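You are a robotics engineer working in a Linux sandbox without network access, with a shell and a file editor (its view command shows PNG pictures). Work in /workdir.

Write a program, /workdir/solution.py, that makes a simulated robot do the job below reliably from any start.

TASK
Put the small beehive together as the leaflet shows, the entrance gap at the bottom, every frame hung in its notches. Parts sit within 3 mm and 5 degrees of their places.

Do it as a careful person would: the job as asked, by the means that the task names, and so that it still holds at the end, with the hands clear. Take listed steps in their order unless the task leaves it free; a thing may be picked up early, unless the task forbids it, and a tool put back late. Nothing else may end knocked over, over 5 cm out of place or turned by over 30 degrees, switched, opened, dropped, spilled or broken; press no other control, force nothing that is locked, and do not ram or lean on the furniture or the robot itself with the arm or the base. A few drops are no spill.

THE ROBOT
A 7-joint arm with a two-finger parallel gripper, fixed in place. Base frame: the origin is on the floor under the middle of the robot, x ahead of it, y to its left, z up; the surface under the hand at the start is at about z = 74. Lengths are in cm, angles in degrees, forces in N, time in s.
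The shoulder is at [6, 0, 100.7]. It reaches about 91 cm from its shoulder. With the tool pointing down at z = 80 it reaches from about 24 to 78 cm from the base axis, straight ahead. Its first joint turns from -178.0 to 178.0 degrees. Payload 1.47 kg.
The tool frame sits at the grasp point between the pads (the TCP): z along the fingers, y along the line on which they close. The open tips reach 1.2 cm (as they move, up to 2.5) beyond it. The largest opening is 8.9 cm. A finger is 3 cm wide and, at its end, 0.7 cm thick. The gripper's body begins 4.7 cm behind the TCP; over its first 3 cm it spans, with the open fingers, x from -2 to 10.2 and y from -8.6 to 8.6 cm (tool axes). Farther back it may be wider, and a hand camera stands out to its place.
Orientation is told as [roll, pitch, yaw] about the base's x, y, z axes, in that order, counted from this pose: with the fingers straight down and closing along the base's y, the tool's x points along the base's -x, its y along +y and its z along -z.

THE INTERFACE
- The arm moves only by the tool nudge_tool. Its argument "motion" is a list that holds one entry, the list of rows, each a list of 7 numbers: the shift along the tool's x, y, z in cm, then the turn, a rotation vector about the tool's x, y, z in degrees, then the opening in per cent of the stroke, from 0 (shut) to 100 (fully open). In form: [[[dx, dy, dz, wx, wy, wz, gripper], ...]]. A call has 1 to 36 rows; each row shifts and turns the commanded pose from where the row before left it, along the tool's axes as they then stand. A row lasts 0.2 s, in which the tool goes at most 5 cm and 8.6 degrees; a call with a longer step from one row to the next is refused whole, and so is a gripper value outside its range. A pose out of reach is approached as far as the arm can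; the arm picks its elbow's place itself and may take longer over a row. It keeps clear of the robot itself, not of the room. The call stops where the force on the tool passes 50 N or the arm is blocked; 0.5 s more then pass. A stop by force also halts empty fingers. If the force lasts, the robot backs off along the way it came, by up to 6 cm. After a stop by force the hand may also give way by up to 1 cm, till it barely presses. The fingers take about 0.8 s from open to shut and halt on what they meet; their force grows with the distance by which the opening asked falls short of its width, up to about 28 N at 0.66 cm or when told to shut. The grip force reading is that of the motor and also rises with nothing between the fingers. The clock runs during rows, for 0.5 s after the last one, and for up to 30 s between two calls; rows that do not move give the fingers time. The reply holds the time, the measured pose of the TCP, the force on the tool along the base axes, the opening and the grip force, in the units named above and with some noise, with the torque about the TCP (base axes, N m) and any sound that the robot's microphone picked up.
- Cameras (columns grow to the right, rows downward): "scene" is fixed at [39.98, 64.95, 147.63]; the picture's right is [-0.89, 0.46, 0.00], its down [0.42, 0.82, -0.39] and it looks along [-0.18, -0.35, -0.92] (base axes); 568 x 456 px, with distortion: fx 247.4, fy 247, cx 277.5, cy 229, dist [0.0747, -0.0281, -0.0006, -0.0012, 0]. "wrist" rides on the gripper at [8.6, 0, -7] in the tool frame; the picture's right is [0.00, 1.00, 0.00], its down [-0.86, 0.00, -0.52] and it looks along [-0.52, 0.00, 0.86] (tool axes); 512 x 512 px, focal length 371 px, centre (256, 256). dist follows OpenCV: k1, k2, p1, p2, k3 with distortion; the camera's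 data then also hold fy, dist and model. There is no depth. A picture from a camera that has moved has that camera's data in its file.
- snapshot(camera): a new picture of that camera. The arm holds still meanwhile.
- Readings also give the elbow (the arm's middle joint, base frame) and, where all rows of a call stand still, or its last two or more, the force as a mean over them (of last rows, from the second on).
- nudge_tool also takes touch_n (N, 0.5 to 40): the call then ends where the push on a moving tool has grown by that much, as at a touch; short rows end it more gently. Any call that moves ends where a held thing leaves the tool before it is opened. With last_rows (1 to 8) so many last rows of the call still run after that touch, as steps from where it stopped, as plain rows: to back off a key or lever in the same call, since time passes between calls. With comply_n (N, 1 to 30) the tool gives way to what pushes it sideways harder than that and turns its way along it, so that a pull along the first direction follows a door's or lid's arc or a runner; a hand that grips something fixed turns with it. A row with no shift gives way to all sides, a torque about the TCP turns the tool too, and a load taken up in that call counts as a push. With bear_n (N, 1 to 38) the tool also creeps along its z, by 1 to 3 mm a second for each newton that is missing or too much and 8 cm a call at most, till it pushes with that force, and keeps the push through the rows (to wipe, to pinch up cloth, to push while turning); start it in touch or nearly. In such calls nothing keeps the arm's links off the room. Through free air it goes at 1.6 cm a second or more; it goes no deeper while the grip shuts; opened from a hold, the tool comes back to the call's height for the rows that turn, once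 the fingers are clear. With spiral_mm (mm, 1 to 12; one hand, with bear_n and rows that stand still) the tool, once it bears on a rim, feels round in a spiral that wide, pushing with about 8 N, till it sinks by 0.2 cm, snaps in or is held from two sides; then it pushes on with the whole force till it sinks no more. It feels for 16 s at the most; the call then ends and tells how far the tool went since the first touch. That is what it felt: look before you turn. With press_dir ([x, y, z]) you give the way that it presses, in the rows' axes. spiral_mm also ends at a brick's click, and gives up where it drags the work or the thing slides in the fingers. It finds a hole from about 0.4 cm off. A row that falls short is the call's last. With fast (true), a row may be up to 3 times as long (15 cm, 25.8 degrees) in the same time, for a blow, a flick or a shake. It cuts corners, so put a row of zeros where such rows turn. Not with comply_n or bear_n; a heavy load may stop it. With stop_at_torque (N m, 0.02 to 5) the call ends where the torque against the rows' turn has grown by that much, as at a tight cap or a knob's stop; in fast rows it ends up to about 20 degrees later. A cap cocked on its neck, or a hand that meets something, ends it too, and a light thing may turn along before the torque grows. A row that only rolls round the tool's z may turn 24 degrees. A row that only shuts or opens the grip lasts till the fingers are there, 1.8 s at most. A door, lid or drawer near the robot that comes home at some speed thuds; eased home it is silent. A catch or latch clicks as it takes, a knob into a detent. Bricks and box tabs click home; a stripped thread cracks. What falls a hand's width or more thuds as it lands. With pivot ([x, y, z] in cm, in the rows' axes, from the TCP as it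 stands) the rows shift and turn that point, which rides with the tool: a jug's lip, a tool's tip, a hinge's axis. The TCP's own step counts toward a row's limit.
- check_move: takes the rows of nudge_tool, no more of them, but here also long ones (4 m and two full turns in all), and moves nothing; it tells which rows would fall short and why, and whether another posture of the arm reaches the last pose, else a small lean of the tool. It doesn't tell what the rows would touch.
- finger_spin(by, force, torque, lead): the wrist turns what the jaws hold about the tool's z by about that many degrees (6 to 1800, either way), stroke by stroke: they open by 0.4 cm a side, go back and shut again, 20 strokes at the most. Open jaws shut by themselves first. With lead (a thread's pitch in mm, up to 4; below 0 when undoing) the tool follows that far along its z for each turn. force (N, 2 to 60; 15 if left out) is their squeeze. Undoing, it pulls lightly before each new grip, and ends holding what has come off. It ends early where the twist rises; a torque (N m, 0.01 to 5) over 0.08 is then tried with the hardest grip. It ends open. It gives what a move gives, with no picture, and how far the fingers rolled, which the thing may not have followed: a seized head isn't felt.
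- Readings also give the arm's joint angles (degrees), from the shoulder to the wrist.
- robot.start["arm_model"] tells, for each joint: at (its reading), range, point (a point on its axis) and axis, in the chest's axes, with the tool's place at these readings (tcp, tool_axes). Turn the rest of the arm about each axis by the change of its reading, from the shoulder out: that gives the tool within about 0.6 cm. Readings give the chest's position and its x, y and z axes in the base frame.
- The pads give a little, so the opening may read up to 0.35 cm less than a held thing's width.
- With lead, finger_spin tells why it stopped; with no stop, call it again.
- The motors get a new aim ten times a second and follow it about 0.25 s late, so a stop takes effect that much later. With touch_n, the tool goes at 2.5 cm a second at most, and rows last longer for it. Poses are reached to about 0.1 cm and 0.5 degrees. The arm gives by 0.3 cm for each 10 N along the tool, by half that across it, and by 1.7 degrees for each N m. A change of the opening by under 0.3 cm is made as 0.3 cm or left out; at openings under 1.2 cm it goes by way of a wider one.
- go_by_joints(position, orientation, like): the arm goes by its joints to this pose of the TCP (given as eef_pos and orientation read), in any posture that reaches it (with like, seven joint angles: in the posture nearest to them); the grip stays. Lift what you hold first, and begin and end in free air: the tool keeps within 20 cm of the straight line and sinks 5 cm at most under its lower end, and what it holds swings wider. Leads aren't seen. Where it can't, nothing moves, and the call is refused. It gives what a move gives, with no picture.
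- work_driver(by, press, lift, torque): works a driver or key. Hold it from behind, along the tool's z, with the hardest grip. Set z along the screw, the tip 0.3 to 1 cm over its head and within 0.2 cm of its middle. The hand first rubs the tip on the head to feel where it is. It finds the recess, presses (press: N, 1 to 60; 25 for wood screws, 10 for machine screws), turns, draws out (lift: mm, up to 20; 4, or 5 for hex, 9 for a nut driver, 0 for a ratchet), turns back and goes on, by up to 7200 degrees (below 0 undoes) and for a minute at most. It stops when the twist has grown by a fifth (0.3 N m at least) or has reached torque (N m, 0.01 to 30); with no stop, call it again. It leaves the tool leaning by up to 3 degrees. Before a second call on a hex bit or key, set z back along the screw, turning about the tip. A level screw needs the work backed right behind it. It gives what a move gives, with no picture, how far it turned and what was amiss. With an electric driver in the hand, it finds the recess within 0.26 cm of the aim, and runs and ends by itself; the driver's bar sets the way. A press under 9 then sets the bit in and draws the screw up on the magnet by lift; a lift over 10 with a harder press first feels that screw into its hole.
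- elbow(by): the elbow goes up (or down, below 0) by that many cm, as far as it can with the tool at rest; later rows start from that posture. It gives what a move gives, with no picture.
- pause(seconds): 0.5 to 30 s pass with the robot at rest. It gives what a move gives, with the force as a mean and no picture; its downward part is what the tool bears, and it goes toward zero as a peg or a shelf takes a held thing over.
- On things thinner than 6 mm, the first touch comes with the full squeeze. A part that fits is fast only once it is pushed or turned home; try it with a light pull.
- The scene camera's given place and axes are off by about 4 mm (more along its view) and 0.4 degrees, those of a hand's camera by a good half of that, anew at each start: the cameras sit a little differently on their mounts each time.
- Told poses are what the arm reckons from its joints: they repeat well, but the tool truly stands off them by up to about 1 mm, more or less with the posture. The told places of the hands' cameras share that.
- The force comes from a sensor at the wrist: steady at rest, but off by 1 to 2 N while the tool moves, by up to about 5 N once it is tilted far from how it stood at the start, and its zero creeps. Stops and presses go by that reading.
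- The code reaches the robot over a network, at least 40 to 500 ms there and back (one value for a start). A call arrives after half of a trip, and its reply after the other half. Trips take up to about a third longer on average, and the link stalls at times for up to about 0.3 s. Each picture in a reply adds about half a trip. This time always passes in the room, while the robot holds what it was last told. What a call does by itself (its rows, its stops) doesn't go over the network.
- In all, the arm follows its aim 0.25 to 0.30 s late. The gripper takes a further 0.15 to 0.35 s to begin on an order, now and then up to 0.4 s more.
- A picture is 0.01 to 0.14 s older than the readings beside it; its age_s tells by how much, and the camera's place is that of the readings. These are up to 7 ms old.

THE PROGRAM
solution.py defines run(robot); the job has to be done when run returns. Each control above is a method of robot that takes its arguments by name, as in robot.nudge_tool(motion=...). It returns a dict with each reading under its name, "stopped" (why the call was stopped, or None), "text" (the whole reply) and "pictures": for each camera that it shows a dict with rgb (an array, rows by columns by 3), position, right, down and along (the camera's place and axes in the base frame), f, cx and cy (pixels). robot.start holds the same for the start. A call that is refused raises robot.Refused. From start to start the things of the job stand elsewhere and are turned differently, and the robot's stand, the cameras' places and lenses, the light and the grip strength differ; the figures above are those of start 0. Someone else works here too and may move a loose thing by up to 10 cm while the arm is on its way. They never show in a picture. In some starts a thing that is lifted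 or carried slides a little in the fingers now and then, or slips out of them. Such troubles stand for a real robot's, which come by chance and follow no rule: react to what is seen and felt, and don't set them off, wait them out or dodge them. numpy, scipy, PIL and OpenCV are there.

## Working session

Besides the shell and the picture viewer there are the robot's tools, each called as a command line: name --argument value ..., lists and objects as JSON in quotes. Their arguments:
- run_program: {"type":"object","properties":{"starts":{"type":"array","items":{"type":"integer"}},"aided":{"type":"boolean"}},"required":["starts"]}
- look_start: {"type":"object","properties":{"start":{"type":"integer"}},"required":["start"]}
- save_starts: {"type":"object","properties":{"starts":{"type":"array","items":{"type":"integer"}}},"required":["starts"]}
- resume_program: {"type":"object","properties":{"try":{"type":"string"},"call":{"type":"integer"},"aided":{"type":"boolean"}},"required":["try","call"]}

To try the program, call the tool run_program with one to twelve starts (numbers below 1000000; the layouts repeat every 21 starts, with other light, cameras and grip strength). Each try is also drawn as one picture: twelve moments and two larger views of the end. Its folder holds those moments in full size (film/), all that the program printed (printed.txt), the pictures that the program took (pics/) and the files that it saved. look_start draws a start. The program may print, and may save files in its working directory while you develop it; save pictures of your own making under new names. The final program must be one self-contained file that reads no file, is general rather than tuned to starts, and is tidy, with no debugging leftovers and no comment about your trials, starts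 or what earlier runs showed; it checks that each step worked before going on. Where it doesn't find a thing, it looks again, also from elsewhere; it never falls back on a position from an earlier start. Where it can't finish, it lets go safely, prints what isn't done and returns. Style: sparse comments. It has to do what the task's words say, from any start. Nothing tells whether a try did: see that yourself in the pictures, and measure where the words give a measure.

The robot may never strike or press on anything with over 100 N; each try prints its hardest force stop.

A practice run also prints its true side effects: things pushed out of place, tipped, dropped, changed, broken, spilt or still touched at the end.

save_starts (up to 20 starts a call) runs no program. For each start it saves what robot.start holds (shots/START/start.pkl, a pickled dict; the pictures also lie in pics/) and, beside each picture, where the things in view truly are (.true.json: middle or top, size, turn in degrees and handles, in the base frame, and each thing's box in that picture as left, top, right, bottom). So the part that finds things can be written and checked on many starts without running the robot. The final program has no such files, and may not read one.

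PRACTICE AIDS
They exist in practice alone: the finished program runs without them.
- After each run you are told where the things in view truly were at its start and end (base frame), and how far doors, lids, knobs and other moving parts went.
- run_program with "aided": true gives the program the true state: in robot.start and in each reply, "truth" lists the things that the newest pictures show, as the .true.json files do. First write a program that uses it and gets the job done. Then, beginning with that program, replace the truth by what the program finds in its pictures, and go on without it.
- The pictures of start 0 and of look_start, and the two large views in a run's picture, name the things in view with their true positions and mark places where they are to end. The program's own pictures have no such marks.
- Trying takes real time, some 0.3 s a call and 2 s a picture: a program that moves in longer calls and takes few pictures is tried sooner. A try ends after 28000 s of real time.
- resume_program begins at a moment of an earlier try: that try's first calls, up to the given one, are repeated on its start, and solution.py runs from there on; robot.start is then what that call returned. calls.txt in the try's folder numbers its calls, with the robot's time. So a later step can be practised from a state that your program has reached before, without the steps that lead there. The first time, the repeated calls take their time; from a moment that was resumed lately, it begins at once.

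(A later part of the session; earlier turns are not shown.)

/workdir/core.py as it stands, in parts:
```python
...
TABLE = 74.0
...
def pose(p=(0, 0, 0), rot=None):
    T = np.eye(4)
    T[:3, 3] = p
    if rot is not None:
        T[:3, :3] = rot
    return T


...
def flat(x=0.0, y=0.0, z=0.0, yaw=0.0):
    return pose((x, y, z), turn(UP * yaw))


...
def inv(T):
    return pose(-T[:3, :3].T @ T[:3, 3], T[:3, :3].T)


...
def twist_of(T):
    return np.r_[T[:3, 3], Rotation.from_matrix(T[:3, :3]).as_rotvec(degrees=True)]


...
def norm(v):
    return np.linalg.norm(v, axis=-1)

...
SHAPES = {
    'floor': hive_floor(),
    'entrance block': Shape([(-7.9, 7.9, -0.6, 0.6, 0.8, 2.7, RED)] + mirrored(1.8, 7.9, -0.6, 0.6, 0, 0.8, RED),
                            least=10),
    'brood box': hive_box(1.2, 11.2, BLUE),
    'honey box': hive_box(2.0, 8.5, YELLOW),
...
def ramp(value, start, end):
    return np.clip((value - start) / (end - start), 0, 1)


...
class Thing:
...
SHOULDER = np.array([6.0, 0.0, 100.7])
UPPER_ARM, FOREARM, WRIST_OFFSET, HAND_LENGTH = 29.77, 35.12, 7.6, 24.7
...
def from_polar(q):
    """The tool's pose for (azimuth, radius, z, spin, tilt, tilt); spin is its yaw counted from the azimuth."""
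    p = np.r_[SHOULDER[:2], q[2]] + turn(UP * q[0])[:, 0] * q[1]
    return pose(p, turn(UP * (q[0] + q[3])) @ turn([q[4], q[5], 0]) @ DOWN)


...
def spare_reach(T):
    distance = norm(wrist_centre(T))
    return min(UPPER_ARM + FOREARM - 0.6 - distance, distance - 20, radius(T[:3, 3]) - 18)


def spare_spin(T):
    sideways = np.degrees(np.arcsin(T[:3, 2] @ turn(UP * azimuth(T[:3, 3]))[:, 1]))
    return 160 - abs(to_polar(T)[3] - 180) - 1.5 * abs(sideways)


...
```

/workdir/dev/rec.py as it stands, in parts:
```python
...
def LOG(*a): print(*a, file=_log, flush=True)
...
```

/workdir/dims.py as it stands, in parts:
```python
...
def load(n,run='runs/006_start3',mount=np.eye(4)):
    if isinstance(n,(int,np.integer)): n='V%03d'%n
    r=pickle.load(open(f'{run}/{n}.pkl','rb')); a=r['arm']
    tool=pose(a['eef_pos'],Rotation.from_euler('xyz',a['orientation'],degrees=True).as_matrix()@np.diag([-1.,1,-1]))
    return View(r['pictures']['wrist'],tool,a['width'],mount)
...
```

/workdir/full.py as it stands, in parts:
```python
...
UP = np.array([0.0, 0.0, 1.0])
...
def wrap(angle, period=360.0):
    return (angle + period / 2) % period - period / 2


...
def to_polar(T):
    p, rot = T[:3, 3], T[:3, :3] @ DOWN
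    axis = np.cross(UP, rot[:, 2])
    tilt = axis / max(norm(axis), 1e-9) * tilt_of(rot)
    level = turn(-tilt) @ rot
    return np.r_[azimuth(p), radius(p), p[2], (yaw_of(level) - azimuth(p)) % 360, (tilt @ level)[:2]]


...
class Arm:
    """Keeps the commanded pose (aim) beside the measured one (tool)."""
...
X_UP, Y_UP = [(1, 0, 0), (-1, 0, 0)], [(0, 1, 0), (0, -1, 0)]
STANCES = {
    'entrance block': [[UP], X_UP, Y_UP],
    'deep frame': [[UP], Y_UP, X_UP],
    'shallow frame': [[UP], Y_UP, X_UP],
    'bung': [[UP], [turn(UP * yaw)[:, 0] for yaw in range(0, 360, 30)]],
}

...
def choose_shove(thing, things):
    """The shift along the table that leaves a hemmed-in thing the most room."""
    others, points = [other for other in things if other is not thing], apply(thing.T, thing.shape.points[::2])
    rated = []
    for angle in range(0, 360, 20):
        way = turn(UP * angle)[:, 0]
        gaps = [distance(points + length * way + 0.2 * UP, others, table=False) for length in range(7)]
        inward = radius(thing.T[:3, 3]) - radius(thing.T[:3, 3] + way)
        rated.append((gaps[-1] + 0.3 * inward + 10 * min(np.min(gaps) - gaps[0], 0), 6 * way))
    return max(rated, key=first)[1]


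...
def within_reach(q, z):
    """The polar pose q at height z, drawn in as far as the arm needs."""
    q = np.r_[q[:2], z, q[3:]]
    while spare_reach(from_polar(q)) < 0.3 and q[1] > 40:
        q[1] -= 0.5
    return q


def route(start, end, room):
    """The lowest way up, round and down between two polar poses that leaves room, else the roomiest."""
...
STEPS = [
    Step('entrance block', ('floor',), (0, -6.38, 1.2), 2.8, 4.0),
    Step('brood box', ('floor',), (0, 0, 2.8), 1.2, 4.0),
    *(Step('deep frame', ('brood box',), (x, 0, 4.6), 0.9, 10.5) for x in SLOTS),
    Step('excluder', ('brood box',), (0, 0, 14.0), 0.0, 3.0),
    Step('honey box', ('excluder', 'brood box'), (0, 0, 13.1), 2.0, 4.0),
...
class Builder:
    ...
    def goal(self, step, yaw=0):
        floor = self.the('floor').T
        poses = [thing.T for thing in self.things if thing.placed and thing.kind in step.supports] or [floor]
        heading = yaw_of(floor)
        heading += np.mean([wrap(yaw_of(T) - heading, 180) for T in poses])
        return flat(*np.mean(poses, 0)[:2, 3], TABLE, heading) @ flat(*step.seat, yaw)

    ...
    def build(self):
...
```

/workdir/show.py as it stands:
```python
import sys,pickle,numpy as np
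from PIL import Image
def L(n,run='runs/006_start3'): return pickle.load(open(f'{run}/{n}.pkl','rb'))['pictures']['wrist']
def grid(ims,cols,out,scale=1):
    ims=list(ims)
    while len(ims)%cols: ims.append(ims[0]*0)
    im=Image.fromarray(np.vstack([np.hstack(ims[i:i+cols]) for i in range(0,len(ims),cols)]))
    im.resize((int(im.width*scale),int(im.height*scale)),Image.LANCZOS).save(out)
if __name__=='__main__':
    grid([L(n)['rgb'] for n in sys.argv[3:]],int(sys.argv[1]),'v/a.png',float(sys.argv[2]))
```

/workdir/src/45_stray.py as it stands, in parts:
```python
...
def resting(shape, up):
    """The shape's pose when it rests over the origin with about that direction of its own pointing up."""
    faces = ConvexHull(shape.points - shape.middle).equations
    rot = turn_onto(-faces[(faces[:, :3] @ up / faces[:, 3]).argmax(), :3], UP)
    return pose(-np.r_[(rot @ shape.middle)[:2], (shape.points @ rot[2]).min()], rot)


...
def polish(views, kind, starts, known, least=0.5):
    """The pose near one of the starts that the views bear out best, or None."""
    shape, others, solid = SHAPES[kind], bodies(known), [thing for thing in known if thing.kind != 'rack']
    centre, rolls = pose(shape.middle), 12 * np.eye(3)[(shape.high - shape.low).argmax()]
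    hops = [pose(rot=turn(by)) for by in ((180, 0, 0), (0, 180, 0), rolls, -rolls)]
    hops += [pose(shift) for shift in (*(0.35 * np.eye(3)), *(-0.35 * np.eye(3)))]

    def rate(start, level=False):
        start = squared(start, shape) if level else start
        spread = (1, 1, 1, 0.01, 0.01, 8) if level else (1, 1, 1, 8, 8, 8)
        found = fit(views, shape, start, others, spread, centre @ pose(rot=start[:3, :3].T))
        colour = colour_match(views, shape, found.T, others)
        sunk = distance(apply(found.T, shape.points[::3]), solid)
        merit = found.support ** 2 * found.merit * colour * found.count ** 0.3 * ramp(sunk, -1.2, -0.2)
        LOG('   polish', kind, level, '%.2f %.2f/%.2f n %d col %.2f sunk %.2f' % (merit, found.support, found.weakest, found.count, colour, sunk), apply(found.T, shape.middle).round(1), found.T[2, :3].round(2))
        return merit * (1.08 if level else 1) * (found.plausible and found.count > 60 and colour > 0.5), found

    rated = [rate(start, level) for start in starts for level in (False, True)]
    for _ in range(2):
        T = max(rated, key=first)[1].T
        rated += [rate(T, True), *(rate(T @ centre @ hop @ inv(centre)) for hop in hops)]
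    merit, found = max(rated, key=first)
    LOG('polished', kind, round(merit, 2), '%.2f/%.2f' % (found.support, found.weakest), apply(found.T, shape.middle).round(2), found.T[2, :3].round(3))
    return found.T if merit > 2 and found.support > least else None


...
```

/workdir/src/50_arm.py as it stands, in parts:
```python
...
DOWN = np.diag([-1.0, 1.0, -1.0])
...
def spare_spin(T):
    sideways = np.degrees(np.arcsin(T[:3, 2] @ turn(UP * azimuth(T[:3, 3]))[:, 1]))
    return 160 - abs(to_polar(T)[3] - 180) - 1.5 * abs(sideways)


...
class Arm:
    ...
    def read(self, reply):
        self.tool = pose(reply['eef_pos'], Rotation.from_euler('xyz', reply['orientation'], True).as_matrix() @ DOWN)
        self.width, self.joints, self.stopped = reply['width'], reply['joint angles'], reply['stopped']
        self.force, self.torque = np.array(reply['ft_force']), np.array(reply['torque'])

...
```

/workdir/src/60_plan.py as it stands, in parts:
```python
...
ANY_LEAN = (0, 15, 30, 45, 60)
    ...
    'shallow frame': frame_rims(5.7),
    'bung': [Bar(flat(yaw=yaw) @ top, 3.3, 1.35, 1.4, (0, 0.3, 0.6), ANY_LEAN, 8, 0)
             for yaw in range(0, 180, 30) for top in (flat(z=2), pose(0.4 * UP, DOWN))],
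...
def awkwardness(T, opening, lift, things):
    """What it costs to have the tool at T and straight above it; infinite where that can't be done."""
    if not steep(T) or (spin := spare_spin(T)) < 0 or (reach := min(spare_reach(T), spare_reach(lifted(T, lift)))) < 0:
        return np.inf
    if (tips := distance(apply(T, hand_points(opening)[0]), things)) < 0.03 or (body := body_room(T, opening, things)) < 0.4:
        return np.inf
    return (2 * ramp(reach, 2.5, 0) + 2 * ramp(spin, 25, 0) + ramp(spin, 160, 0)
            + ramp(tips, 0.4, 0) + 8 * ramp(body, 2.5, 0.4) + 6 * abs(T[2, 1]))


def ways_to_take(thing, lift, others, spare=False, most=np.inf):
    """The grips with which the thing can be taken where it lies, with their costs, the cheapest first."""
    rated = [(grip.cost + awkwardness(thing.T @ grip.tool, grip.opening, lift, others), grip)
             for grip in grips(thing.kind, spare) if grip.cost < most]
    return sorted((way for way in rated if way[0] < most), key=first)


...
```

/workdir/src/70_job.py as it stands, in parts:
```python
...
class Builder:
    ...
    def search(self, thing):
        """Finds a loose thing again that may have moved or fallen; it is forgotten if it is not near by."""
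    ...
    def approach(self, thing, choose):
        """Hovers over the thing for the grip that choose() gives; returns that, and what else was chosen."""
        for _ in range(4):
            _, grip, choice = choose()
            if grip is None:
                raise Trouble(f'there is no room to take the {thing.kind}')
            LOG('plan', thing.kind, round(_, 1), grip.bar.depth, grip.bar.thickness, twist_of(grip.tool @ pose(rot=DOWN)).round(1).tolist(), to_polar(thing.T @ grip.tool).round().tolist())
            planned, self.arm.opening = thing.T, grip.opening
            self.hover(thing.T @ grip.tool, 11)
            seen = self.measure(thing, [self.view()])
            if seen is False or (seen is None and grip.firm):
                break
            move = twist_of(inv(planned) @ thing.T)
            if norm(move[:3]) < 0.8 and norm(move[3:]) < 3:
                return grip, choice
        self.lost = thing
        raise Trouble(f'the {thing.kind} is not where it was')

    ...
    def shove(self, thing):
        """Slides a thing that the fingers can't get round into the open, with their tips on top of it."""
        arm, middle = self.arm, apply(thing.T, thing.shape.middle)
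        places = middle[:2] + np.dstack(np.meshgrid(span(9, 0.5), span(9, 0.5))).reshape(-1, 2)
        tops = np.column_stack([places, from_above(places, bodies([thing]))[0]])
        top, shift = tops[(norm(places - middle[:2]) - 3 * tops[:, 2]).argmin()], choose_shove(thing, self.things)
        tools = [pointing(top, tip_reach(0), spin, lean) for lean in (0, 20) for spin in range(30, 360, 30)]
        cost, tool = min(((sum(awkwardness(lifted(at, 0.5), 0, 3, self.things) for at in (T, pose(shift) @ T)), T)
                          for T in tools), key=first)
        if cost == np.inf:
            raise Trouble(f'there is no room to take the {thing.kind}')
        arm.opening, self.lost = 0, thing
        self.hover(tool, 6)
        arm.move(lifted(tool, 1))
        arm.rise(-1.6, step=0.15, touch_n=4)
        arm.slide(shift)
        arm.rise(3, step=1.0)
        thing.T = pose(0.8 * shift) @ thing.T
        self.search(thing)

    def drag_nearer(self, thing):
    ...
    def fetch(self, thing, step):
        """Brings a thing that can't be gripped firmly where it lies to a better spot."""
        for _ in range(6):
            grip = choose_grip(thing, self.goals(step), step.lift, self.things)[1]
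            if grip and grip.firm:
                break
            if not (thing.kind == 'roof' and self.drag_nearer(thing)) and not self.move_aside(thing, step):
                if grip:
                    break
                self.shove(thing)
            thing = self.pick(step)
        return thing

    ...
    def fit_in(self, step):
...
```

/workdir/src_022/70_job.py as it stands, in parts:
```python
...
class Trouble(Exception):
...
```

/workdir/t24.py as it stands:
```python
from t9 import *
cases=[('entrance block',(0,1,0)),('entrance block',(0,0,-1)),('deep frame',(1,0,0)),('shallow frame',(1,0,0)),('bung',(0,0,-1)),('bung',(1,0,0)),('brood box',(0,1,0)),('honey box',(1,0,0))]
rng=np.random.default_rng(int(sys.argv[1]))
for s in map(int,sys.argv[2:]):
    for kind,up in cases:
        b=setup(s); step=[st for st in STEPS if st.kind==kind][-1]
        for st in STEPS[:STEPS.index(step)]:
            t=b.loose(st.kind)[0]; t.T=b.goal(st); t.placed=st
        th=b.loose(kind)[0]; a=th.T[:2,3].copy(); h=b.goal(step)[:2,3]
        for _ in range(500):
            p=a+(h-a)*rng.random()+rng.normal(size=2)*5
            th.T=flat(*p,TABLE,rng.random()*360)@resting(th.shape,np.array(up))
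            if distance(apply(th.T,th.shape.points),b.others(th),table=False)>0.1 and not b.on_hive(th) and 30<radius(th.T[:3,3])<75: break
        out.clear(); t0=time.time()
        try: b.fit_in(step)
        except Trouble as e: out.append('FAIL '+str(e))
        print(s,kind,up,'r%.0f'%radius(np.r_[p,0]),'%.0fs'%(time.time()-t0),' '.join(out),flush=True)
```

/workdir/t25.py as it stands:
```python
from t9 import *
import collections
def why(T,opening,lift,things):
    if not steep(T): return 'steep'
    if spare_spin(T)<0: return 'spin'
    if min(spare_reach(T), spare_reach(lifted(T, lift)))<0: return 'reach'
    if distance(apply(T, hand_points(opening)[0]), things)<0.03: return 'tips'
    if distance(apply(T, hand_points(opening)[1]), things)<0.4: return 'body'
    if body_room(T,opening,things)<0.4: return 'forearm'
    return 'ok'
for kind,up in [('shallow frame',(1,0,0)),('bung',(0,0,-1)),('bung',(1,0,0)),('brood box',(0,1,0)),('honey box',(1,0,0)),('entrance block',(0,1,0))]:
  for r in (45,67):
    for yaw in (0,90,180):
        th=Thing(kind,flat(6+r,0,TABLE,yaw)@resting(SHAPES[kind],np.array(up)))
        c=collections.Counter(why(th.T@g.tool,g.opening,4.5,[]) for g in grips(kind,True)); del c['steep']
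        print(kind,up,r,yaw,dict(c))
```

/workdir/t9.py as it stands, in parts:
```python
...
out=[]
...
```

run_program --starts '[0]'

```text
start 0: the program ran to its end; ended at 741 s after 305 calls; force stops 0; side effects: none; picture: runs/026_start0/film.png
truly, at the start (base frame, cm): hive floor middle [51.4, 34.1, 76.0], turned -41.0 degrees; entrance block middle [43.6, 18.7, 75.4], turned -8.0 degrees; brood box middle [42.3, 56.6, 79.6], turned -38.0 degrees; deep frame middle [25.1, 48.7, 79.2], turned -48.0 degrees; deep frame middle [27.4, 46.2, 79.2], turned -48.0 degrees; deep frame middle [29.7, 43.7, 79.2], turned -48.0 degrees; deep frame middle [31.9, 41.1, 79.2], turned -48.0 degrees; deep frame middle [34.2, 38.6, 79.2], turned -48.0 degrees; queen excluder middle [10.4, 59.9, 74.5], turned 49.0 degrees; honey box middle [73.0, 23.5, 78.2], turned -48.0 degrees; shallow frame middle [55.9, 15.4, 77.4], turned -46.0 degrees; shallow frame middle [58.2, 12.9, 77.4], turned -46.0 degrees; shallow frame middle [60.6, 10.5, 77.4], turned -46.0 degrees; shallow frame middle [62.9, 8.0, 77.4], turned -46.0 degrees; shallow frame middle [65.2, 5.5, 77.4], turned -46.0 degrees; crown board middle [76.7, -7.6, 74.5], turned 134.0 degrees
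truly, at the end (base frame, cm): hive floor middle [51.4, 34.1, 76.0], turned -41.0 degrees; entrance block middle [43.6, 18.7, 75.4], turned -8.0 degrees; brood box middle [42.3, 56.6, 79.6], turned -38.0 degrees; deep frame middle [25.1, 48.7, 79.2], turned -48.0 degrees; deep frame middle [27.4, 46.2, 79.2], turned -48.0 degrees; deep frame middle [29.7, 43.7, 79.2], turned -48.0 degrees; deep frame middle [31.9, 41.1, 79.2], turned -48.0 degrees; deep frame middle [34.2, 38.6, 79.2], turned -48.0 degrees; queen excluder middle [10.4, 59.9, 74.5], turned 49.0 degrees; honey box middle [73.0, 23.5, 78.2], turned -48.0 degrees; shallow frame middle [55.9, 15.4, 77.4], turned -46.0 degrees; shallow frame middle [58.2, 12.9, 77.4], turned -46.0 degrees; shallow frame middle [60.6, 10.5, 77.4], turned -46.0 degrees; shallow frame middle [62.9, 8.0, 77.4], turned -46.0 degrees; shallow frame middle [65.2, 5.5, 77.4], turned -46.0 degrees; crown board middle [76.7, -7.6, 74.5], turned 134.0 degrees
```

```bash
cd /workdir && cat > t26.py <<'EOF'
from dims import *
R=pickle.load(open('runs/026_start0/lean.pkl','rb'))
def j7a(T):
    z=T[:3,2]; fl=T[:3,3]-HAND_LENGTH*z-SHOULDER; return np.degrees(np.arctan2(-T[:3,1]@fl,T[:3,0]@fl))
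for q,ok1,ok,tool,j,j3,st in sorted(R,key=lambda r:(r[0][5],r[0][3])):
    T=from_polar(q); m=twist_of(inv(T)@tool)
    print('r%.0f z%.0f s%3.0f L%3d'%(q[1],q[2],q[3],q[5]),int(ok1),int(ok),'%.1f %.0f'%(norm(m[:3]),norm(m[3:])),'j3was %4.0f'%j3,' '.join('%4.0f'%a for a in j),'| %4.0f %4.0f  sp %4.0f re %.0f'%(180-q[3],j7a(T),spare_spin(T),spare_reach(T)),(st or '')[:20])
EOF
python t26.py
```

```text
r69 z92 s 57 L-60 1 1 0.1 0 j3was   -0  -64   37    1   88   74   58   64 |  123  101  sp  -33 re 11 
r70 z92 s 61 L-60 1 1 0.1 0 j3was   -0  -65   40    1   83   70   62   65 |  119   99  sp  -33 re 10 
r68 z83 s 92 L-60 0 0 11.5 40 j3was    8  -63   68    8   23   20  115   51 |   88   76  sp  -18 re -0 
r32 z83 s137 L-60 1 1 0.0 0 j3was  -11  -60   29   -8  113   25   96   13 |   43   39  sp   62 re 14 
r35 z86 s172 L-60 1 1 0.1 0 j3was    2  -54   36    2   95    4  109    4 |    8    9  sp  142 re 12 
r60 z92 s283 L-60 1 1 0.1 0 j3was    8  -36   34    7   92  -65   80  -54 | -103  -89  sp  -29 re 12 
r40 z86 s296 L-60 1 1 0.1 0 j3was   11  -33    4   11  146  -73   66  -33 | -116  -84  sp  -33 re 8 
r39 z86 s296 L-60 1 1 0.1 0 j3was   13  -81    7   60  146  -75   71  -32 | -116  -83  sp  -33 re 8 
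r42 z83 s300 L-60 1 1 0.1 0 j3was   20  -78   18   55  144  -87   74  -28 | -120  -82  sp  -33 re 9 
r51 z92 s305 L-60 1 1 0.0 0 j3was    6  -36    8    5  130  -79   59  -49 | -125 -100  sp  -33 re 16 
r40 z86 s321 L-60 1 1 0.1 0 j3was   10  -42   -7   11  159 -103   48  -32 | -141  -97  sp  -30 re 0 
r61 z86 s 48 L-45 1 1 0.1 0 j3was  -18  -88   28   33  114   55   28   74 |  132  112  sp  -20 re 20 
r55 z86 s 50 L-45 1 1 0.2 0 j3was   -3  -61   16    1  125   73   40   61 |  130  109  sp  -19 re 18 
r46 z86 s 75 L-45 1 1 0.1 0 j3was  -10  -59   12  -10  129   57   60   48 |  105   88  sp  -10 re 17 
r54 z83 s103 L-45 1 1 0.1 0 j3was    3  -69   40    5   89   37   78   46 |   77   68  sp   17 re 11 
r57 z83 s106 L-45 1 1 0.1 0 j3was  -41  -78   49   20   77   24   80   52 |   74   67  sp   22 re 7 
r60 z92 s114 L-45 0 1 0.1 0 j3was  -18  -72   56   18   48   22  102   57 |   66   67  sp   34 re 1 
r37 z83 s150 L-45 1 1 0.0 0 j3was    1  -60   26    0  110   14   88   14 |   30   27  sp   99 re 17 
r46 z83 s203 L-45 1 1 0.1 0 j3was    0  -44   45    0   78  -12  101  -14 |  -23  -23  sp  113 re 7 
r36 z83 s205 L-45 1 1 0.1 0 j3was   -0  -43   25    2  111  -13   88  -11 |  -25  -23  sp  109 re 18 
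r33 z83 s250 L-45 1 1 0.1 0 j3was    4  -32   10    3  134  -34   73  -27 |  -70  -57  sp   27 re 15 
r37 z83 s252 L-45 1 1 0.0 0 j3was   13   -8   16  -23  128  -31   69  -34 |  -72  -60  sp   24 re 19 
r34 z86 s254 L-45 1 1 0.1 0 j3was    7  -33    6    6  135  -36   75  -31 |  -74  -62  sp   21 re 16 
r67 z92 s280 L-45 1 1 0.1 0 j3was    7  -40   46    6   67  -50   79  -69 | -100  -92  sp   -6 re 5 
r62 z83 s293 L-45 1 1 0.1 0 j3was    8  -42   36    5   98  -62   57  -59 | -113  -94  sp  -14 re 14 
r63 z83 s313 L-45 1 1 0.0 0 j3was    4  -45   30    3  108  -76   39  -64 | -133 -111  sp  -20 re 19 
r50 z86 s325 L-45 1 1 0.0 0 j3was    5  -50    5    5  139  -93   27  -57 | -145 -123  sp  -21 re 10 
r34 z86 s142 L-30 1 1 0.1 0 j3was  -10  -49    6  -10  128   16   73   20 |   38   35  sp   95 re 16 
r57 z92 s143 L-30 1 1 0.1 0 j3was   -3  -54   47   -4   56   18  104   29 |   37   38  sp   96 re 2 
r46 z86 s154 L-30 1 1 0.0 0 j3was    2  -57   28    2   96   10   84   18 |   26   25  sp  114 re 12 
r44 z83 s155 L-30 1 1 0.0 0 j3was   -1  -54   27   -2  104   10   78   15 |   25   23  sp  117 re 15 
r49 z92 s218 L-30 1 1 0.1 0 j3was    2  -46   27    4   88  -16   91  -27 |  -38  -39  sp   94 re 10 
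r51 z86 s280 L-30 1 1 0.1 0 j3was    7  -44   17    5  117  -40   54  -63 | -100  -91  sp   15 re 21 
r35 z92 s286 L-30 1 1 0.1 0 j3was   16  -50  -20   16  148  -31   55  -73 | -106  -97  sp   11 re 9 
r38 z92 s331 L-30 1 1 0.1 0 j3was   -6  -42  -28   -4  160  -41   28 -114 | -151 -143  sp  -12 re 3 
r55 z92 s 22 L 30 1 1 0.1 0 j3was   -4  -45   46   -1   58   -9  105  162 |  158  157  sp  -14 re 2 
r53 z92 s 48 L 30 1 1 0.1 0 j3was    0  -43   33    2   80  -19   92  144 |  132  131  sp   -5 re 7 
r66 z83 s 99 L 30 1 1 0.2 0 j3was   -4  -37   47   -6   75  -30   62  105 |   81   90  sp   35 re 6 
r44 z92 s106 L 30 1 1 0.0 0 j3was   14  -58   -2   21  131  -36   55  108 |   74   81  sp   43 re 17 
r60 z83 s125 L 30 1 1 0.0 0 j3was  -15  -19   30  -27  111  -27   31   85 |   55   67  sp   69 re 18 
r59 z83 s136 L 30 1 1 0.1 0 j3was  -19  -20   26  -28  117  -31   22   78 |   44   56  sp   86 re 21 
r65 z83 s142 L 30 1 1 0.1 0 j3was  -12  -28   35  -21  104  -23   23   64 |   38   48  sp   95 re 15 
r62 z86 s161 L 30 1 1 0.0 0 j3was   -6  -40   23  -10  117  -26   14   45 |   19   25  sp  126 re 20 
r67 z92 s171 L 30 1 1 0.1 0 j3was   -1  -47   24   -3  105  -10   22   18 |    9   11  sp  145 re 15 
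r64 z92 s176 L 30 1 1 0.1 0 j3was   -4  -46   19   -4  113   -2   18    6 |    4    4  sp  154 re 18 
r71 z92 s181 L 30 1 1 0.1 0 j3was    4  -55   31    6   94   -4   25    1 |   -1   -1  sp  158 re 12 
r67 z86 s183 L 30 1 1 0.1 0 j3was    8  -57   30    7  106   -4   13   -2 |   -3   -5  sp  154 re 16 
r37 z86 s235 L 30 1 1 0.0 0 j3was  -21  -34  -16  -26  157   41   31  -99 |  -55  -70  sp   69 re 5 
r40 z83 s235 L 30 1 1 0.1 0 j3was  -22  -28   -5  -30  151   55   30 -111 |  -55  -72  sp   68 re 7 
r56 z86 s253 L 30 1 1 0.0 0 j3was    5  -65   23    6  109   37   50 -107 |  -73  -83  sp   44 re 17 
r53 z92 s280 L 30 1 1 0.1 0 j3was    1  -62   22    1   98   29   74 -123 | -100 -103  sp   16 re 13 
r33 z92 s280 L 30 1 1 0.1 0 j3was  -27  -59  -14   -8  142   26   69 -130 | -100 -106  sp   16 re 13 
r35 z83 s289 L 30 1 1 0.0 0 j3was  -24  -48    3  -16  139   30   60 -144 | -109 -120  sp    9 re 14 
r48 z86 s311 L 30 1 1 0.0 0 j3was  -11  -50   27  -10  100   23   80 -151 | -131 -134  sp   -4 re 14 
r55 z86 s 82 L 45 1 1 0.1 0 j3was   -0  -33   36   -2   91  -41   78  131 |   98  106  sp   -5 re 11 
r68 z86 s 93 L 45 1 1 0.1 0 j3was   -9  -31   57  -10   57  -37   79  112 |   87   97  sp    5 re 3 
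r64 z83 s 94 L 45 1 1 0.1 0 j3was  -10  -29   49  -11   76  -39   69  118 |   86   98  sp    6 re 7 
r56 z86 s128 L 45 1 1 0.1 0 j3was   -1  -39   18   -0  122  -72   41  119 |   52   72  sp   57 re 20 
r50 z92 s182 L 45 1 1 0.1 0 j3was   -4   -7   -3  -44  153   -5  -16    0 |   -2   -4  sp  155 re 8 
r36 z92 s221 L 45 1 1 0.1 0 j3was  -15  -39  -34  -24  165   54   28  -99 |  -41  -61  sp   77 re -0 
r59 z83 s249 L 45 1 1 0.1 0 j3was    5  -68   32    6  105   57   52 -122 |  -69  -87  sp   30 re 17 
r49 z92 s255 L 45 1 1 0.1 0 j3was  -23  -68    9   -0  122   52   64 -123 |  -75  -87  sp   20 re 21 
r45 z83 s275 L 45 1 1 0.0 0 j3was  -26  -78   22   10  119   41   67 -139 |  -95 -109  sp   -2 re 22 
r49 z86 s282 L 45 1 1 0.1 0 j3was  -16  -91   29   28  106   28   72 -130 | -102 -110  sp   -8 re 16 
r45 z86 s 68 L 60 1 1 0.1 0 j3was    8  -36   37    9   96  -43   98  150 |  112  117  sp  -32 re 13 
r48 z83 s 84 L 60 1 1 0.0 0 j3was   19   -0   40  -33  106  -34   73  134 |   96  111  sp  -26 re 16 
r58 z92 s108 L 60 1 1 0.1 0 j3was   -0  -32   27    1  103  -66   73  127 |   72   89  sp    4 re 16 
r55 z92 s116 L 60 1 1 0.0 0 j3was    8  -37   18    7  116  -73   67  129 |   64   85  sp   19 re 22 
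r60 z83 s144 L 60 1 1 0.1 0 j3was    6  -48   25    8  122 -112   44  143 |   36   76  sp   79 re 18 
r65 z92 s153 L 60 1 1 0.1 0 j3was  -16   14   48  -60  122   30  -14   25 |   27   54  sp   98 re 21 
r46 z92 s158 L 60 1 1 0.1 0 j3was   54 -125  -38   90  164   13  -29   40 |   22   52  sp  109 re 2 
r70 z92 s167 L 60 1 1 0.1 0 j3was  -62  -21   36  -25  113   24  -24    1 |   13   30  sp  131 re 19 
r62 z92 s184 L 60 1 1 0.1 0 j3was   57  -57   22    4  133  -10  -36    3 |   -4  -11  sp  151 re 17 
r44 z86 s208 L 60 1 1 0.1 0 j3was  -42  -61   24  -17  156  -57  -65    6 |  -28  -72  sp   97 re 1 
r49 z83 s208 L 60 1 1 0.1 0 j3was  -25  -87   33   13  146  -52  -53   -4 |  -28  -74  sp   97 re 7 
r71 z83 s209 L 60 1 1 0.1 0 j3was   61 -101   66   54  105  -20  -12  -45 |  -29  -65  sp   94 re 16 
r55 z92 s213 L 60 1 1 0.1 0 j3was  -22    4   13  -65  134  109   46 -129 |  -33  -62  sp   85 re 13 
r71 z86 s239 L 60 1 1 0.1 0 j3was   14  -91   56   42   82   39   42 -107 |  -59  -85  sp   28 re 9 
r60 z92 s273 L 60 1 1 0.1 0 j3was   -2  -68   46   -2   73   55   94 -126 |  -93  -98  sp  -22 re 6 
r56 z83 s291 L 60 1 1 0.1 0 j3was    4  -71   58    4   64   40  101 -137 | -111 -116  sp  -32 re 4 
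r49 z83 s301 L 60 1 1 0.1 0 j3was   -3  -66   50   -3   78   37  103 -149 | -121 -124  sp  -33 re 7 
r51 z83 s308 L 60 1 1 0.0 0 j3was    5  -68   60    5   60   30  110 -145 | -128 -127  sp  -33 re 3 
r48 z83 s311 L 60 1 1 0.1 0 j3was   -7  -62   54   -6   69   34  111 -154 | -131 -131  sp  -32 re 5 
```

```bash
cd /workdir && python - <<'EOF'
def edit(f,*pairs):
    s=open(f).read()
    for old,new in pairs:
        assert old in s, old
        s=s.replace(old,new)
    open(f,'w').write(s)
edit('src/50_arm.py',("- 1.5 * abs(sideways)","- 0.7 * abs(sideways)"))
edit('src/60_plan.py',("(0, 0.3, 0.6), ANY_LEAN","(0, 0.8), ANY_LEAN"),("+ 6 * abs(T[2, 1]))","+ 6 * abs(T[2, 1]) + 3 * ramp(-T[2, 2], 0.7, 0.5))"))
edit('src/45_stray.py',("    return found.T if merit > 2 and found.support > least else None","    if merit < 2 or found.support < least:\n        return None\n    return found.T @ flat(yaw=np.degrees(np.arctan2(found.T[2, 1], found.T[2, 0]))) if kind == 'bung' else found.T"))
EOF
cat > ed.py <<'EOF'
def edit(f,*pairs):
    s=open(f).read()
    for old,new in pairs:
        assert old in s, old
        s=s.replace(old,new)
    open(f,'w').write(s)
def between(f,a,b,new):
    s=open(f).read(); i=s.index(a); j=s.index(b,i) if b else len(s)
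    open(f,'w').write(s[:i]+new+s[j:])
EOF
./build.sh; cat >> t25.py <<'EOF'
for kind,up in [('brood box',(0,1,0)),('honey box',(1,0,0))]:
    th=Thing(kind,flat(51,0,TABLE,0)@resting(SHAPES[kind],np.array(up)))
    print(th.T.round(2))
    for c,g in ways_to_take(th,4.5,[],True): print(round(c),twist_of(g.tool@pose(rot=DOWN)).round(1),[why(flat(51,0,TABLE,y)@g.tool,2,4.5,[]) for y in range(0,360,90)])
EOF
python t25.py | tail -48
```

```text
shallow frame (1, 0, 0) 45 0 {'body': 4, 'ok': 20, 'tips': 16}
shallow frame (1, 0, 0) 45 90 {'reach': 12, 'ok': 7, 'spin': 20, 'tips': 1}
shallow frame (1, 0, 0) 45 180 {'body': 4, 'ok': 20, 'tips': 16}
shallow frame (1, 0, 0) 67 0 {'body': 4, 'ok': 20, 'reach': 8, 'tips': 8}
shallow frame (1, 0, 0) 67 90 {'reach': 8, 'ok': 8, 'spin': 20, 'tips': 4}
shallow frame (1, 0, 0) 67 180 {'reach': 20, 'ok': 16, 'tips': 4}
bung (0, 0, -1) 45 0 {'spin': 27, 'reach': 1, 'body': 17, 'ok': 63}
bung (0, 0, -1) 45 90 {'body': 17, 'ok': 63, 'spin': 27, 'reach': 1}
bung (0, 0, -1) 45 180 {'reach': 1, 'body': 17, 'ok': 63, 'spin': 27}
bung (0, 0, -1) 67 0 {'spin': 27, 'reach': 16, 'ok': 55, 'body': 10}
bung (0, 0, -1) 67 90 {'reach': 16, 'body': 10, 'ok': 55, 'spin': 27}
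bung (0, 0, -1) 67 180 {'reach': 16, 'ok': 55, 'spin': 27, 'body': 10}
bung (1, 0, 0) 45 0 {'spin': 23, 'tips': 15, 'ok': 4, 'reach': 3, 'body': 1}
bung (1, 0, 0) 45 90 {'tips': 34, 'body': 4, 'ok': 8}
bung (1, 0, 0) 45 180 {'reach': 5, 'tips': 13, 'spin': 23, 'body': 1, 'ok': 4}
bung (1, 0, 0) 67 0 {'spin': 23, 'tips': 11, 'ok': 3, 'reach': 9}
bung (1, 0, 0) 67 90 {'tips': 26, 'reach': 10, 'body': 3, 'ok': 7}
bung (1, 0, 0) 67 180 {'reach': 14, 'spin': 23, 'ok': 3, 'tips': 6}
brood box (0, 1, 0) 45 0 {'ok': 4}
brood box (0, 1, 0) 45 90 {'ok': 4}
brood box (0, 1, 0) 45 180 {'ok': 4}
brood box (0, 1, 0) 67 0 {'ok': 2, 'reach': 2}
brood box (0, 1, 0) 67 90 {'reach': 4}
brood box (0, 1, 0) 67 180 {'reach': 2, 'ok': 2}
honey box (1, 0, 0) 45 0 {'spin': 8}
honey box (1, 0, 0) 45 90 {'body': 2, 'ok': 6}
honey box (1, 0, 0) 45 180 {'body': 2, 'ok': 4, 'reach': 2}
honey box (1, 0, 0) 67 0 {'spin': 8}
honey box (1, 0, 0) 67 90 {'reach': 4, 'body': 1, 'ok': 3}
honey box (1, 0, 0) 67 180 {'reach': 8}
entrance block (0, 1, 0) 45 0 {'reach': 61, 'spin': 264, 'tips': 75, 'ok': 120, 'body': 8}
entrance block (0, 1, 0) 45 90 {'tips': 208, 'ok': 280, 'body': 40}
entrance block (0, 1, 0) 45 180 {'spin': 264, 'reach': 61, 'tips': 75, 'ok': 120, 'body': 8}
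entrance block (0, 1, 0) 67 0 {'tips': 70, 'spin': 264, 'reach': 90, 'ok': 104}
entrance block (0, 1, 0) 67 90 {'tips': 160, 'reach': 88, 'ok': 260, 'body': 20}
entrance block (0, 1, 0) 67 180 {'spin': 264, 'reach': 90, 'tips': 70, 'ok': 104}
[[ 1.00e+00  0.00e+00  0.00e+00  5.10e+01]
 [ 0.00e+00 -7.00e-02 -1.00e+00  5.58e+00]
 [ 0.00e+00  1.00e+00 -7.00e-02  8.23e+01]
 [ 0.00e+00  0.00e+00  0.00e+00  1.00e+00]]
16 [ -8.6   0.7  10.  -35.2  35.2  84.9] ['ok', 'ok', 'ok', 'spin']
16 [  8.6   0.7  10.  -35.2  35.2  84.9] ['ok', 'ok', 'ok', 'spin']
21 [ -8.6  -1.3  10.  -35.2  35.2  84.9] ['ok', 'ok', 'ok', 'spin']
21 [  8.6  -1.3  10.  -35.2  35.2  84.9] ['ok', 'ok', 'ok', 'spin']
[[-0.12  0.   -0.99 55.22]
 [ 0.    1.    0.    0.  ]
 [ 0.99  0.   -0.12 84.17]
 [ 0.    0.    0.    1.  ]]
```

```bash
cd /workdir && python - <<'EOF'
from ed import *
edit('src/70_job.py',("        thing.T = pose(0.8 * shift) @ thing.T\n        self.search(thing)\n","        thing.T = pose(0.8 * shift) @ thing.T\n"),
("""                if grip:
                    break
                self.shove(thing)
""","""                if grip:
                    break
                self.shove(thing)
                raise Trouble(f'there was no room to take the {thing.kind}')
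"""))
edit('t24.py',("""        try: b.fit_in(step)
        except Trouble as e: out.append('FAIL '+str(e))""","""        for _ in range(4):
            try: b.fit_in(step); break
            except Trouble as e: pass
        else: out.append('FAIL')"""))
EOF
./build.sh; (timeout 560 python t24.py 0 0 1 2 3 > a.txt 2>&1 &) ; timeout 560 python t24.py 1 4 5 6 7 > b.txt 2>&1; sleep 5; cat a.txt b.txt | cut -c1-160
```

```text
0 entrance block (0, 1, 0) r40 28s [entr 23L30S>L60 d0 upx] [entr 14L60>L30 d2 upz] 1
0 entrance block (0, 0, -1) r47 25s [entr 26L45S>L45 d4 upx] [entr 9L60>L30 d10 upz] 1
0 deep frame (1, 0, 0) r37 13s [deep 19L45S>L45 d12 upy] 13L63
0 shallow frame (1, 0, 0) r67 1s [shove] [shove] [shove] [shove] FAIL
0 bung (0, 0, -1) r57 8s [bung 32L30S>L60 d22 upx] [bung 28L30S>L60 d1 upz] 0
0 bung (1, 0, 0) r46 3s [shove] [bung 22L60S>L30 d12 upz] 0
0 brood box (0, 1, 0) r70 6s [broo 17L49S>L45 d3 upz] 1
0 honey box (1, 0, 0) r67 11s [shove] [shove] [shove] [shove] FAIL
1 entrance block (0, 1, 0) r41 28s [entr 19L30S>L60 d3 upx] [entr 19L60>L30 d5 upz] 1
1 entrance block (0, 0, -1) r45 29s [entr 21L45S>L45 d3 upx] [entr 24L60>L30 d10 upz] 1
1 deep frame (1, 0, 0) r44 16s [shove] [deep 23L45S>L45 d8 upy] [deep 22L23S>L60 d9 upz] 1
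1 shallow frame (1, 0, 0) r52 21s [shal 20L45S>L46 d3 upy] [shal 24L18S>L60 d5 upz] 1
1 bung (0, 0, -1) r62 11s [shove] [shove] [shove] [shove] FAIL
1 bung (1, 0, 0) r65 2s [bung 22L60S>L30 d2 upz] 0
1 brood box (0, 1, 0) r70 21s [shove] [shove] [shove] [shove] FAIL
1 honey box (1, 0, 0) r66 10s [shove] [shove] [shove] [shove] FAIL
2 entrance block (0, 1, 0) r35 35s [entr 28L30S>L60 d1 upx] [entr 10L60>L30 d3 upz] 1
2 entrance block (0, 0, -1) r33 31s [entr 21L30S>L60 d1 upx] [entr 15L60>L30 d2 upz] 0
2 deep frame (1, 0, 0) r41 11s [deep 22L30S>L60 d10 upy] [deep 21L23S>L60 d7 upz] 2
2 shallow frame (1, 0, 0) r45 14s [shal 25L30S>L61 d1 upy] [shal 16L33S>L45 d9 upz] 1
2 bung (0, 0, -1) r45 12s [bung 22L30S>L60 d5 upy] [bung 24L30S>L60 d3 upz] 0
2 bung (1, 0, 0) r50 7s [shove] [bung 23L45S>L45 d5 upx] [bung 25L30S>L60 d3 upz] 2L15
2 brood box (0, 1, 0) r47 6s [broo 16L49S>L45 d8 upz] 0
2 honey box (1, 0, 0) r60 4s [hone 17L52S>L45 d47 upz] 0
3 entrance block (0, 1, 0) r42 52s [entr 26L15S>L15 d55 upy] [entr 26L30S>L60 d6 upx] [entr 27L45S>L45 d39 upz] 1
3 entrance block (0, 0, -1) r31 34s [entr 26L30S>L60 d6 upx] [entr 11L60>L30 d58 upz] 1
3 deep frame (1, 0, 0) r46 13s [shove] [deep 26L45S>L45 d4 upy] [deep 16L38S>L45 d5 upz] 1
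3 shallow frame (1, 0, 0) r55 14s [shal 27L30S>L61 d3 upy] [shal 21L18S>L60 d4 upz] 2L10
3 bung (0, 0, -1) r53 7s [bung 26L30S>L60 d5 upx] [bung 27L30S>L60 d4 upz] 0
3 bung (1, 0, 0) r58 2s [bung 27L30S>L60 d3 upz] 0
3 brood box (0, 1, 0) r52 7s [broo 17L49S>L45 d10 upz] 1
3 honey box (1, 0, 0) r61 10s [shove] [shove] [shove] [shove] FAIL
4 entrance block (0, 1, 0) r41 33s [entr 22L30S>L60 d3 upx] [entr 14L60>L30 d4 upz] 1
4 entrance block (0, 0, -1) r39 29s [entr 18L30S>L60 d2 upx] [entr 15L60>L30 d6 upz] 1
4 deep frame (1, 0, 0) r62 13s [deep 29L30S>L60 d13 upy] [deep 6L63>L20 d7 upz] 1
4 shallow frame (1, 0, 0) r61 23s [shal 19L15S>L15 d14 upx] [shal 23L30S>L61 d26 upy] [shal 6L58>L20 d7 upz] 1
4 bung (0, 0, -1) r62 9s [shove] [shove] [shove] [shove] FAIL
4 bung (1, 0, 0) r72 2s [bung 24L30S>L60 d1 upz] 2L15
4 brood box (0, 1, 0) r71 11s [shove] [broo 17L49S>L45 d13 upz] 1
4 honey box (1, 0, 0) r69 11s [shove] [shove] [shove] [shove] FAIL
5 entrance block (0, 1, 0) r34 30s [entr 26L45S>L45 d2 upx] [entr 13L60>L30 d4 upz] 1
5 entrance block (0, 0, -1) r44 31s [entr 20L45S>L45 d3 upx] [entr 11L60>L30 d4 upz] 1
5 deep frame (1, 0, 0) r35 18s [deep 23L30S>L60 d10 upy] [deep 19L23S>L60 d6 upz] 1
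5 shallow frame (1, 0, 0) r61 17s [shal 28L45S>L46 d8 upy] [shal 24L18S>L60 d9 upz] 1
5 bung (0, 0, -1) r58 7s [bung 23L30S>L60 d4 upx] [bung 24L30S>L60 d3 upz] 0
5 bung (1, 0, 0) r48 8s [shove] [bung 20L30S>L30 d5 upx] [bung 24L30S>L60 d3 upz] 0
5 brood box (0, 1, 0) r59 18s [shove] [shove] [shove] [shove] FAIL
5 honey box (1, 0, 0) r69 11s [shove] [shove] [shove] [shove] FAIL
6 entrance block (0, 1, 0) r35 33s [entr 20L45S>L45 d3 upx] [entr 11L60>L30 d10 upz] 1
6 entrance block (0, 0, -1) r40 28s [entr 22L45S>L45 d5 upx] [entr 13L60>L30 d7 upz] 1
6 deep frame (1, 0, 0) r55 7s [deep 26L45S>L45 d9 upy] 8L63
6 shallow frame (1, 0, 0) r67 18s [shove] [shal 19L15S>L15 d8 upx] [shal 22L45S>L46 d11 upy] [shal 18L33S>L45 d9 upz] 1
6 bung (0, 0, -1) r63 19s [shove] [shove] [shove] [bung 37L60S>L30 d4 upy] [bung 26L30S>L60 d4 upz] 0
6 bung (1, 0, 0) r68 4s [bung 18L45S>L45 d3 upx] [bung 25L30S>L60 d2 upz] 0
6 brood box (0, 1, 0) r70 14s [shal 2>L0 d22 upz] [shove] [shove] [shove] [shove] FAIL
6 honey box (1, 0, 0) r68 6s [shal 3>L0 d17 upz] [shove] [hone 18L52S>L45 d48 upz] 1
7 entrance block (0, 1, 0) r43 42s [entr 16S>L0 d4 upy] [entr 22L30S>L60 d2 upx] [entr 40L45S>L45 d3 upz] 1
7 entrance block (0, 0, -1) r38 31s [entr 21L30S>L60 d3 upx] [entr 11L60>L30 d9 upz] 1
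7 deep frame (1, 0, 0) r39 10s [deep 24L45S>L45 d27 upx] [deep 20L45S>L45 d7 upy] 8L63
7 shallow frame (1, 0, 0) r64 29s [shal 23L45S>L46 d11 upy] [shal 22L33S>L45 d3 upz] 1
7 bung (0, 0, -1) r70 12s [shove] [shove] [shove] [shove] FAIL
7 bung (1, 0, 0) r69 4s [shove] [shove] [shove] [bung 23L60S>L30 d10 upz] 0
7 brood box (0, 1, 0) r61 8s [bung 7L15>L15 d29 upz] [broo 25L49S>L45 d10 upz] 1
7 honey box (1, 0, 0) r65 10s [shove] [shove] [shove] [shove] FAIL
```

```bash
cd /workdir && python - <<'EOF'
from ed import *
edit('src/60_plan.py',("""    'entrance block': [[UP], X_UP, Y_UP],
""","""    'entrance block': [[UP], X_UP, [*Y_UP, -UP]],
    'brood box': [[UP], X_UP + Y_UP],
    'honey box': [[UP], X_UP + Y_UP],
"""),("range(0, 360, 30)]],\n}","range(0, 360, 30)], [-UP]],\n}"),
("others, table=False) for length in range(7)]","others, 10, table=False) for length in range(7)]"))
EOF
./build.sh
cat > dev/slip.py <<'EOF'

# practice only: lets go of chosen things in mid-carry, or lays them down in a chosen way
SLIPS = eval(open('/workdir/dev/slips.txt').read()) if False else SLIPS_TEXT
_send = Arm.send
def _slip_send(self, steps, **options):
    n = getattr(self, 'slip_in', None)
    if n is None or options or len(steps) <= n:
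        if n is not None and not options: self.slip_in -= len(steps)
        return _send(self, steps, **options)
    self.slip_in = None
    if n: _send(self, steps[:n])
    keep, self.opening = self.opening, self.width + 2.5
    _send(self, [steps[n]] + [np.zeros(6)] * 4)
    self.opening = keep
    _send(self, [np.zeros(6)] * 6)
    self.stopped = 'practice slip'
    LOG('PRACTICE SLIP')
Arm.send = _slip_send
_bring = Builder.bring
_count = collections.Counter()
def _slip_bring(self, step, yaw):
    _count[step.kind] += 1
    part = SLIPS.get((step.kind, _count[step.kind]))
    if part is not None:
        start = to_polar(self.arm.aim)
        start[3] = 180 - self.arm.joints[6] + wrap(start[3] - 180 + self.arm.joints[6])
        T = self.goal(step, yaw) @ self.grip
        legs = route(start, within_reach(to_polar(T), T[2, 3] + step.lift + 2.5), self.room)
        self.arm.slip_in = int(len(legs[0]) + part * len(legs[1]))
    return _bring(self, step, yaw)
Builder.bring = _slip_bring
EOF
sed -i "s/^SLIPS = eval.*$//" dev/slip.py
cat > mkslip.sh <<'EOF'
#!/bin/bash
# mkslip.sh "{(kind, nth carry): fraction of the way}" [last kind to build] : dev build with practice drops
cd /workdir; ./build.sh; { cat full.py; echo "SLIPS = $1"; [ -n "$2" ] && echo "STEPS_ALL = list(STEPS); _left = Builder.steps_left; Builder.steps_left = lambda self: [s for s in _left(self) if STEPS.index(s) <= $2]"; cat dev/slip.py dev/rec.py; } > solution.py
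EOF
chmod +x mkslip.sh; ./mkslip.sh "{('entrance block',1):0.6,('brood box',1):0.7,('deep frame',1):0.3}" 2; python -c "import solution"; rm -f log.txt; tail -5 src/70_job.py
```

```text
            self.recover()
        if self.holds():
            arm.rise(TABLE - (arm.tool @ inv(self.grip))[2, 3], step=0.4, touch_n=5)
            self.release()
        self.back_off(10)
```

```bash
cd /workdir && grep -n -B6 -A8 "DROPPED" runs/025_start21/log.txt | cut -c1-170 | head -30; ./mkslip.sh "{}" 1; sed -n 55,75p runs/025_start21/calls.txt | cut -c1-100
```

```text
108-   fit_held (0.15, 0.1, 0.03, 0.3, 0.1, 0.5) True 70 0.85/0.50 [0.06, -0.11, -0.0, -0.0, 0.01, 0.14]
109-confirm entrance block 70 0.85/0.50 [0.06, -0.11, -0.0, -0.0, 0.01, 0.14]
110-   #82 nudge 5 152.5 [43.47, 18.72, 81.21] [-0.2, 0.0, 171.7] F [0.1, 0.2, -0.4] [-0.01, 0.01, 0.0] w 1.19 0.2 j [39, 6, -12, 139, 2, 35, 33] 
111-   #83 nudge 7 154.9 [47.57, 28.84, 87.83] [0.0, 0.0, 143.5] F [-0.1, 0.2, 0.1] [-0.02, -0.02, 0.01] w 0.0 23.2 j [43, 13, -9, 116, 2, 51, 70] ['heard: thud', 'stoppe
112-TROUBLE the way was cut short (stopped in row 7: the held thing left the tool; the commanded pose is now the measured one)
113-   #84 pause  156.2 [47.57, 28.84, 87.84] [0.0, 0.0, 143.6] F [0.1, 0.1, -0.1] [-0.01, 0.0, 0.01] w 0.0 22.6 j [43, 13, -9, 117, 2, 51, 70] ['mean force: [0.01, 0.06,
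114:DROPPED entrance block [47.6 28.8 87.8]
115-   #85 nudge 5 158.0 [47.59, 28.83, 91.82] [-0.1, 0.1, 143.5] F [0.1, 0.3, 0.0] [-0.05, 0.01, -0.01] w 0.0 22.1 j [43, 10, -9, 114, 2, 57, 70] 
116-   #86 nudge 9 160.7 [52.32, 35.27, 99.94] [0.2, 0.1, 97.3] F [-0.1, 0.1, -0.3] [0.0, -0.01, 0.01] w 8.83 0.2 j [46, 22, -11, 84, 4, 75, 118] 
117-   #87 nudge 1 161.7 [52.27, 35.27, 99.99] [0.2, 0.1, 97.4] F [-0.2, 0.1, -0.1] [0.0, -0.04, 0.0] w 8.83 0.1 j [46, 22, -11, 84, 4, 75, 117] ['mean force: [-0.18, 0.0
118-   #88 pause  163.0 [52.27, 35.28, 99.99] [0.2, 0.1, 97.4] F [-0.3, 0.1, -0.2] [0.0, -0.05, 0.01] w 8.83 0.0 j [46, 22, -11, 84, 4, 75, 117] ['mean force: [-0.2, 0.06
119-   #89 view V018
120-   #90 nudge 18 167.9 [52.27, 35.31, 99.98] [0.1, 0.2, -142.7] F [0.0, 0.0, -0.1] [0.0, -0.01, 0.0] w 8.83 0.0 j [33, 21, 6, 84, -2, 75, 2] 
121-   #91 nudge 1 168.9 [52.28, 35.31, 99.95] [0.1, 0.2, -142.9] F [-0.1, 0.0, -0.1] [0.0, -0.01, 0.0] w 8.83 0.0 j [33, 21, 6, 84, -2, 75, 2] ['mean force: [-0.09, 0.03
122-   #92 pause  170.2 [52.28, 35.31, 99.95] [0.1, 0.2, -142.9] F [-0.1, 0.0, 0.0] [0.0, -0.02, 0.0] w 8.83 0.1 j [33, 21, 6, 84, -2, 75, 2] ['mean force: [-0.09, 0.01, 
55 75.0 s nudge_tool
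56 76.0 s nudge_tool
57 77.3 s pause
58 77.6 s snapshot
59 107.3 s nudge_tool
60 109.3 s nudge_tool
61 110.6 s pause
62 110.9 s snapshot
63 115.6 s nudge_tool
64 116.6 s nudge_tool
65 117.8 s pause
66 118.1 s snapshot
67 122.9 s nudge_tool
68 124.4 s go_by_joints
69 125.4 s nudge_tool
70 126.7 s pause
71 127.0 s snapshot
72 135.8 s nudge_tool
73 137.0 s nudge_tool
74 138.3 s pause
75 138.6 s snapshot
```

resume_program --try "runs/025_start21" --call 85

```text
start 21: the program ran to its end; ended at 936 s after 413 calls; force stops 0; side effects: none; picture: runs/027_start21/film.png
truly, at the start (base frame, cm): hive floor middle [51.4, 34.1, 76.0], turned -41.0 degrees; entrance block middle [43.6, 18.7, 75.4], turned -8.0 degrees; brood box middle [42.3, 56.6, 79.6], turned -38.0 degrees; deep frame middle [25.1, 48.7, 79.2], turned -48.0 degrees; deep frame middle [27.4, 46.2, 79.2], turned -48.0 degrees; deep frame middle [29.7, 43.7, 79.2], turned -48.0 degrees; deep frame middle [31.9, 41.1, 79.2], turned -48.0 degrees; deep frame middle [34.2, 38.6, 79.2], turned -48.0 degrees; queen excluder middle [10.5, 59.9, 74.5], turned 49.0 degrees; honey box middle [73.0, 23.5, 78.2], turned -48.0 degrees; shallow frame middle [55.9, 15.4, 77.4], turned -46.0 degrees; shallow frame middle [58.2, 12.9, 77.4], turned -46.0 degrees; shallow frame middle [60.6, 10.4, 77.4], turned -46.0 degrees; shallow frame middle [62.9, 8.0, 77.4], turned -46.0 degrees; shallow frame middle [65.2, 5.5, 77.4], turned -46.0 degrees; crown board middle [76.7, -7.6, 74.5], turned 133.0 degrees
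truly, at the end (base frame, cm): hive floor middle [51.4, 34.1, 76.0], turned -41.0 degrees; entrance block middle [48.2, 30.4, 76.5], turned -40.0 degrees; brood box middle [52.4, 35.3, 82.4], turned -41.0 degrees; deep frame middle [25.1, 48.7, 79.2], turned -48.0 degrees; deep frame middle [27.4, 46.2, 79.2], turned -48.0 degrees; deep frame middle [29.7, 43.7, 79.2], turned -48.0 degrees; deep frame middle [31.9, 41.1, 79.2], turned -48.0 degrees; deep frame middle [34.2, 38.6, 79.2], turned -48.0 degrees; queen excluder middle [10.5, 59.9, 74.5], turned 49.0 degrees; honey box middle [73.0, 23.5, 78.2], turned -48.0 degrees; shallow frame middle [55.9, 15.4, 77.4], turned -46.0 degrees; shallow frame middle [58.2, 12.9, 77.4], turned -46.0 degrees; shallow frame middle [60.6, 10.4, 77.4], turned -46.0 degrees; shallow frame middle [62.9, 8.0, 77.4], turned -46.0 degrees; shallow frame middle [65.2, 5.5, 77.4], turned -46.0 degrees; crown board middle [76.7, -7.6, 74.5], turned 133.0 degrees
The hive is put together.
```

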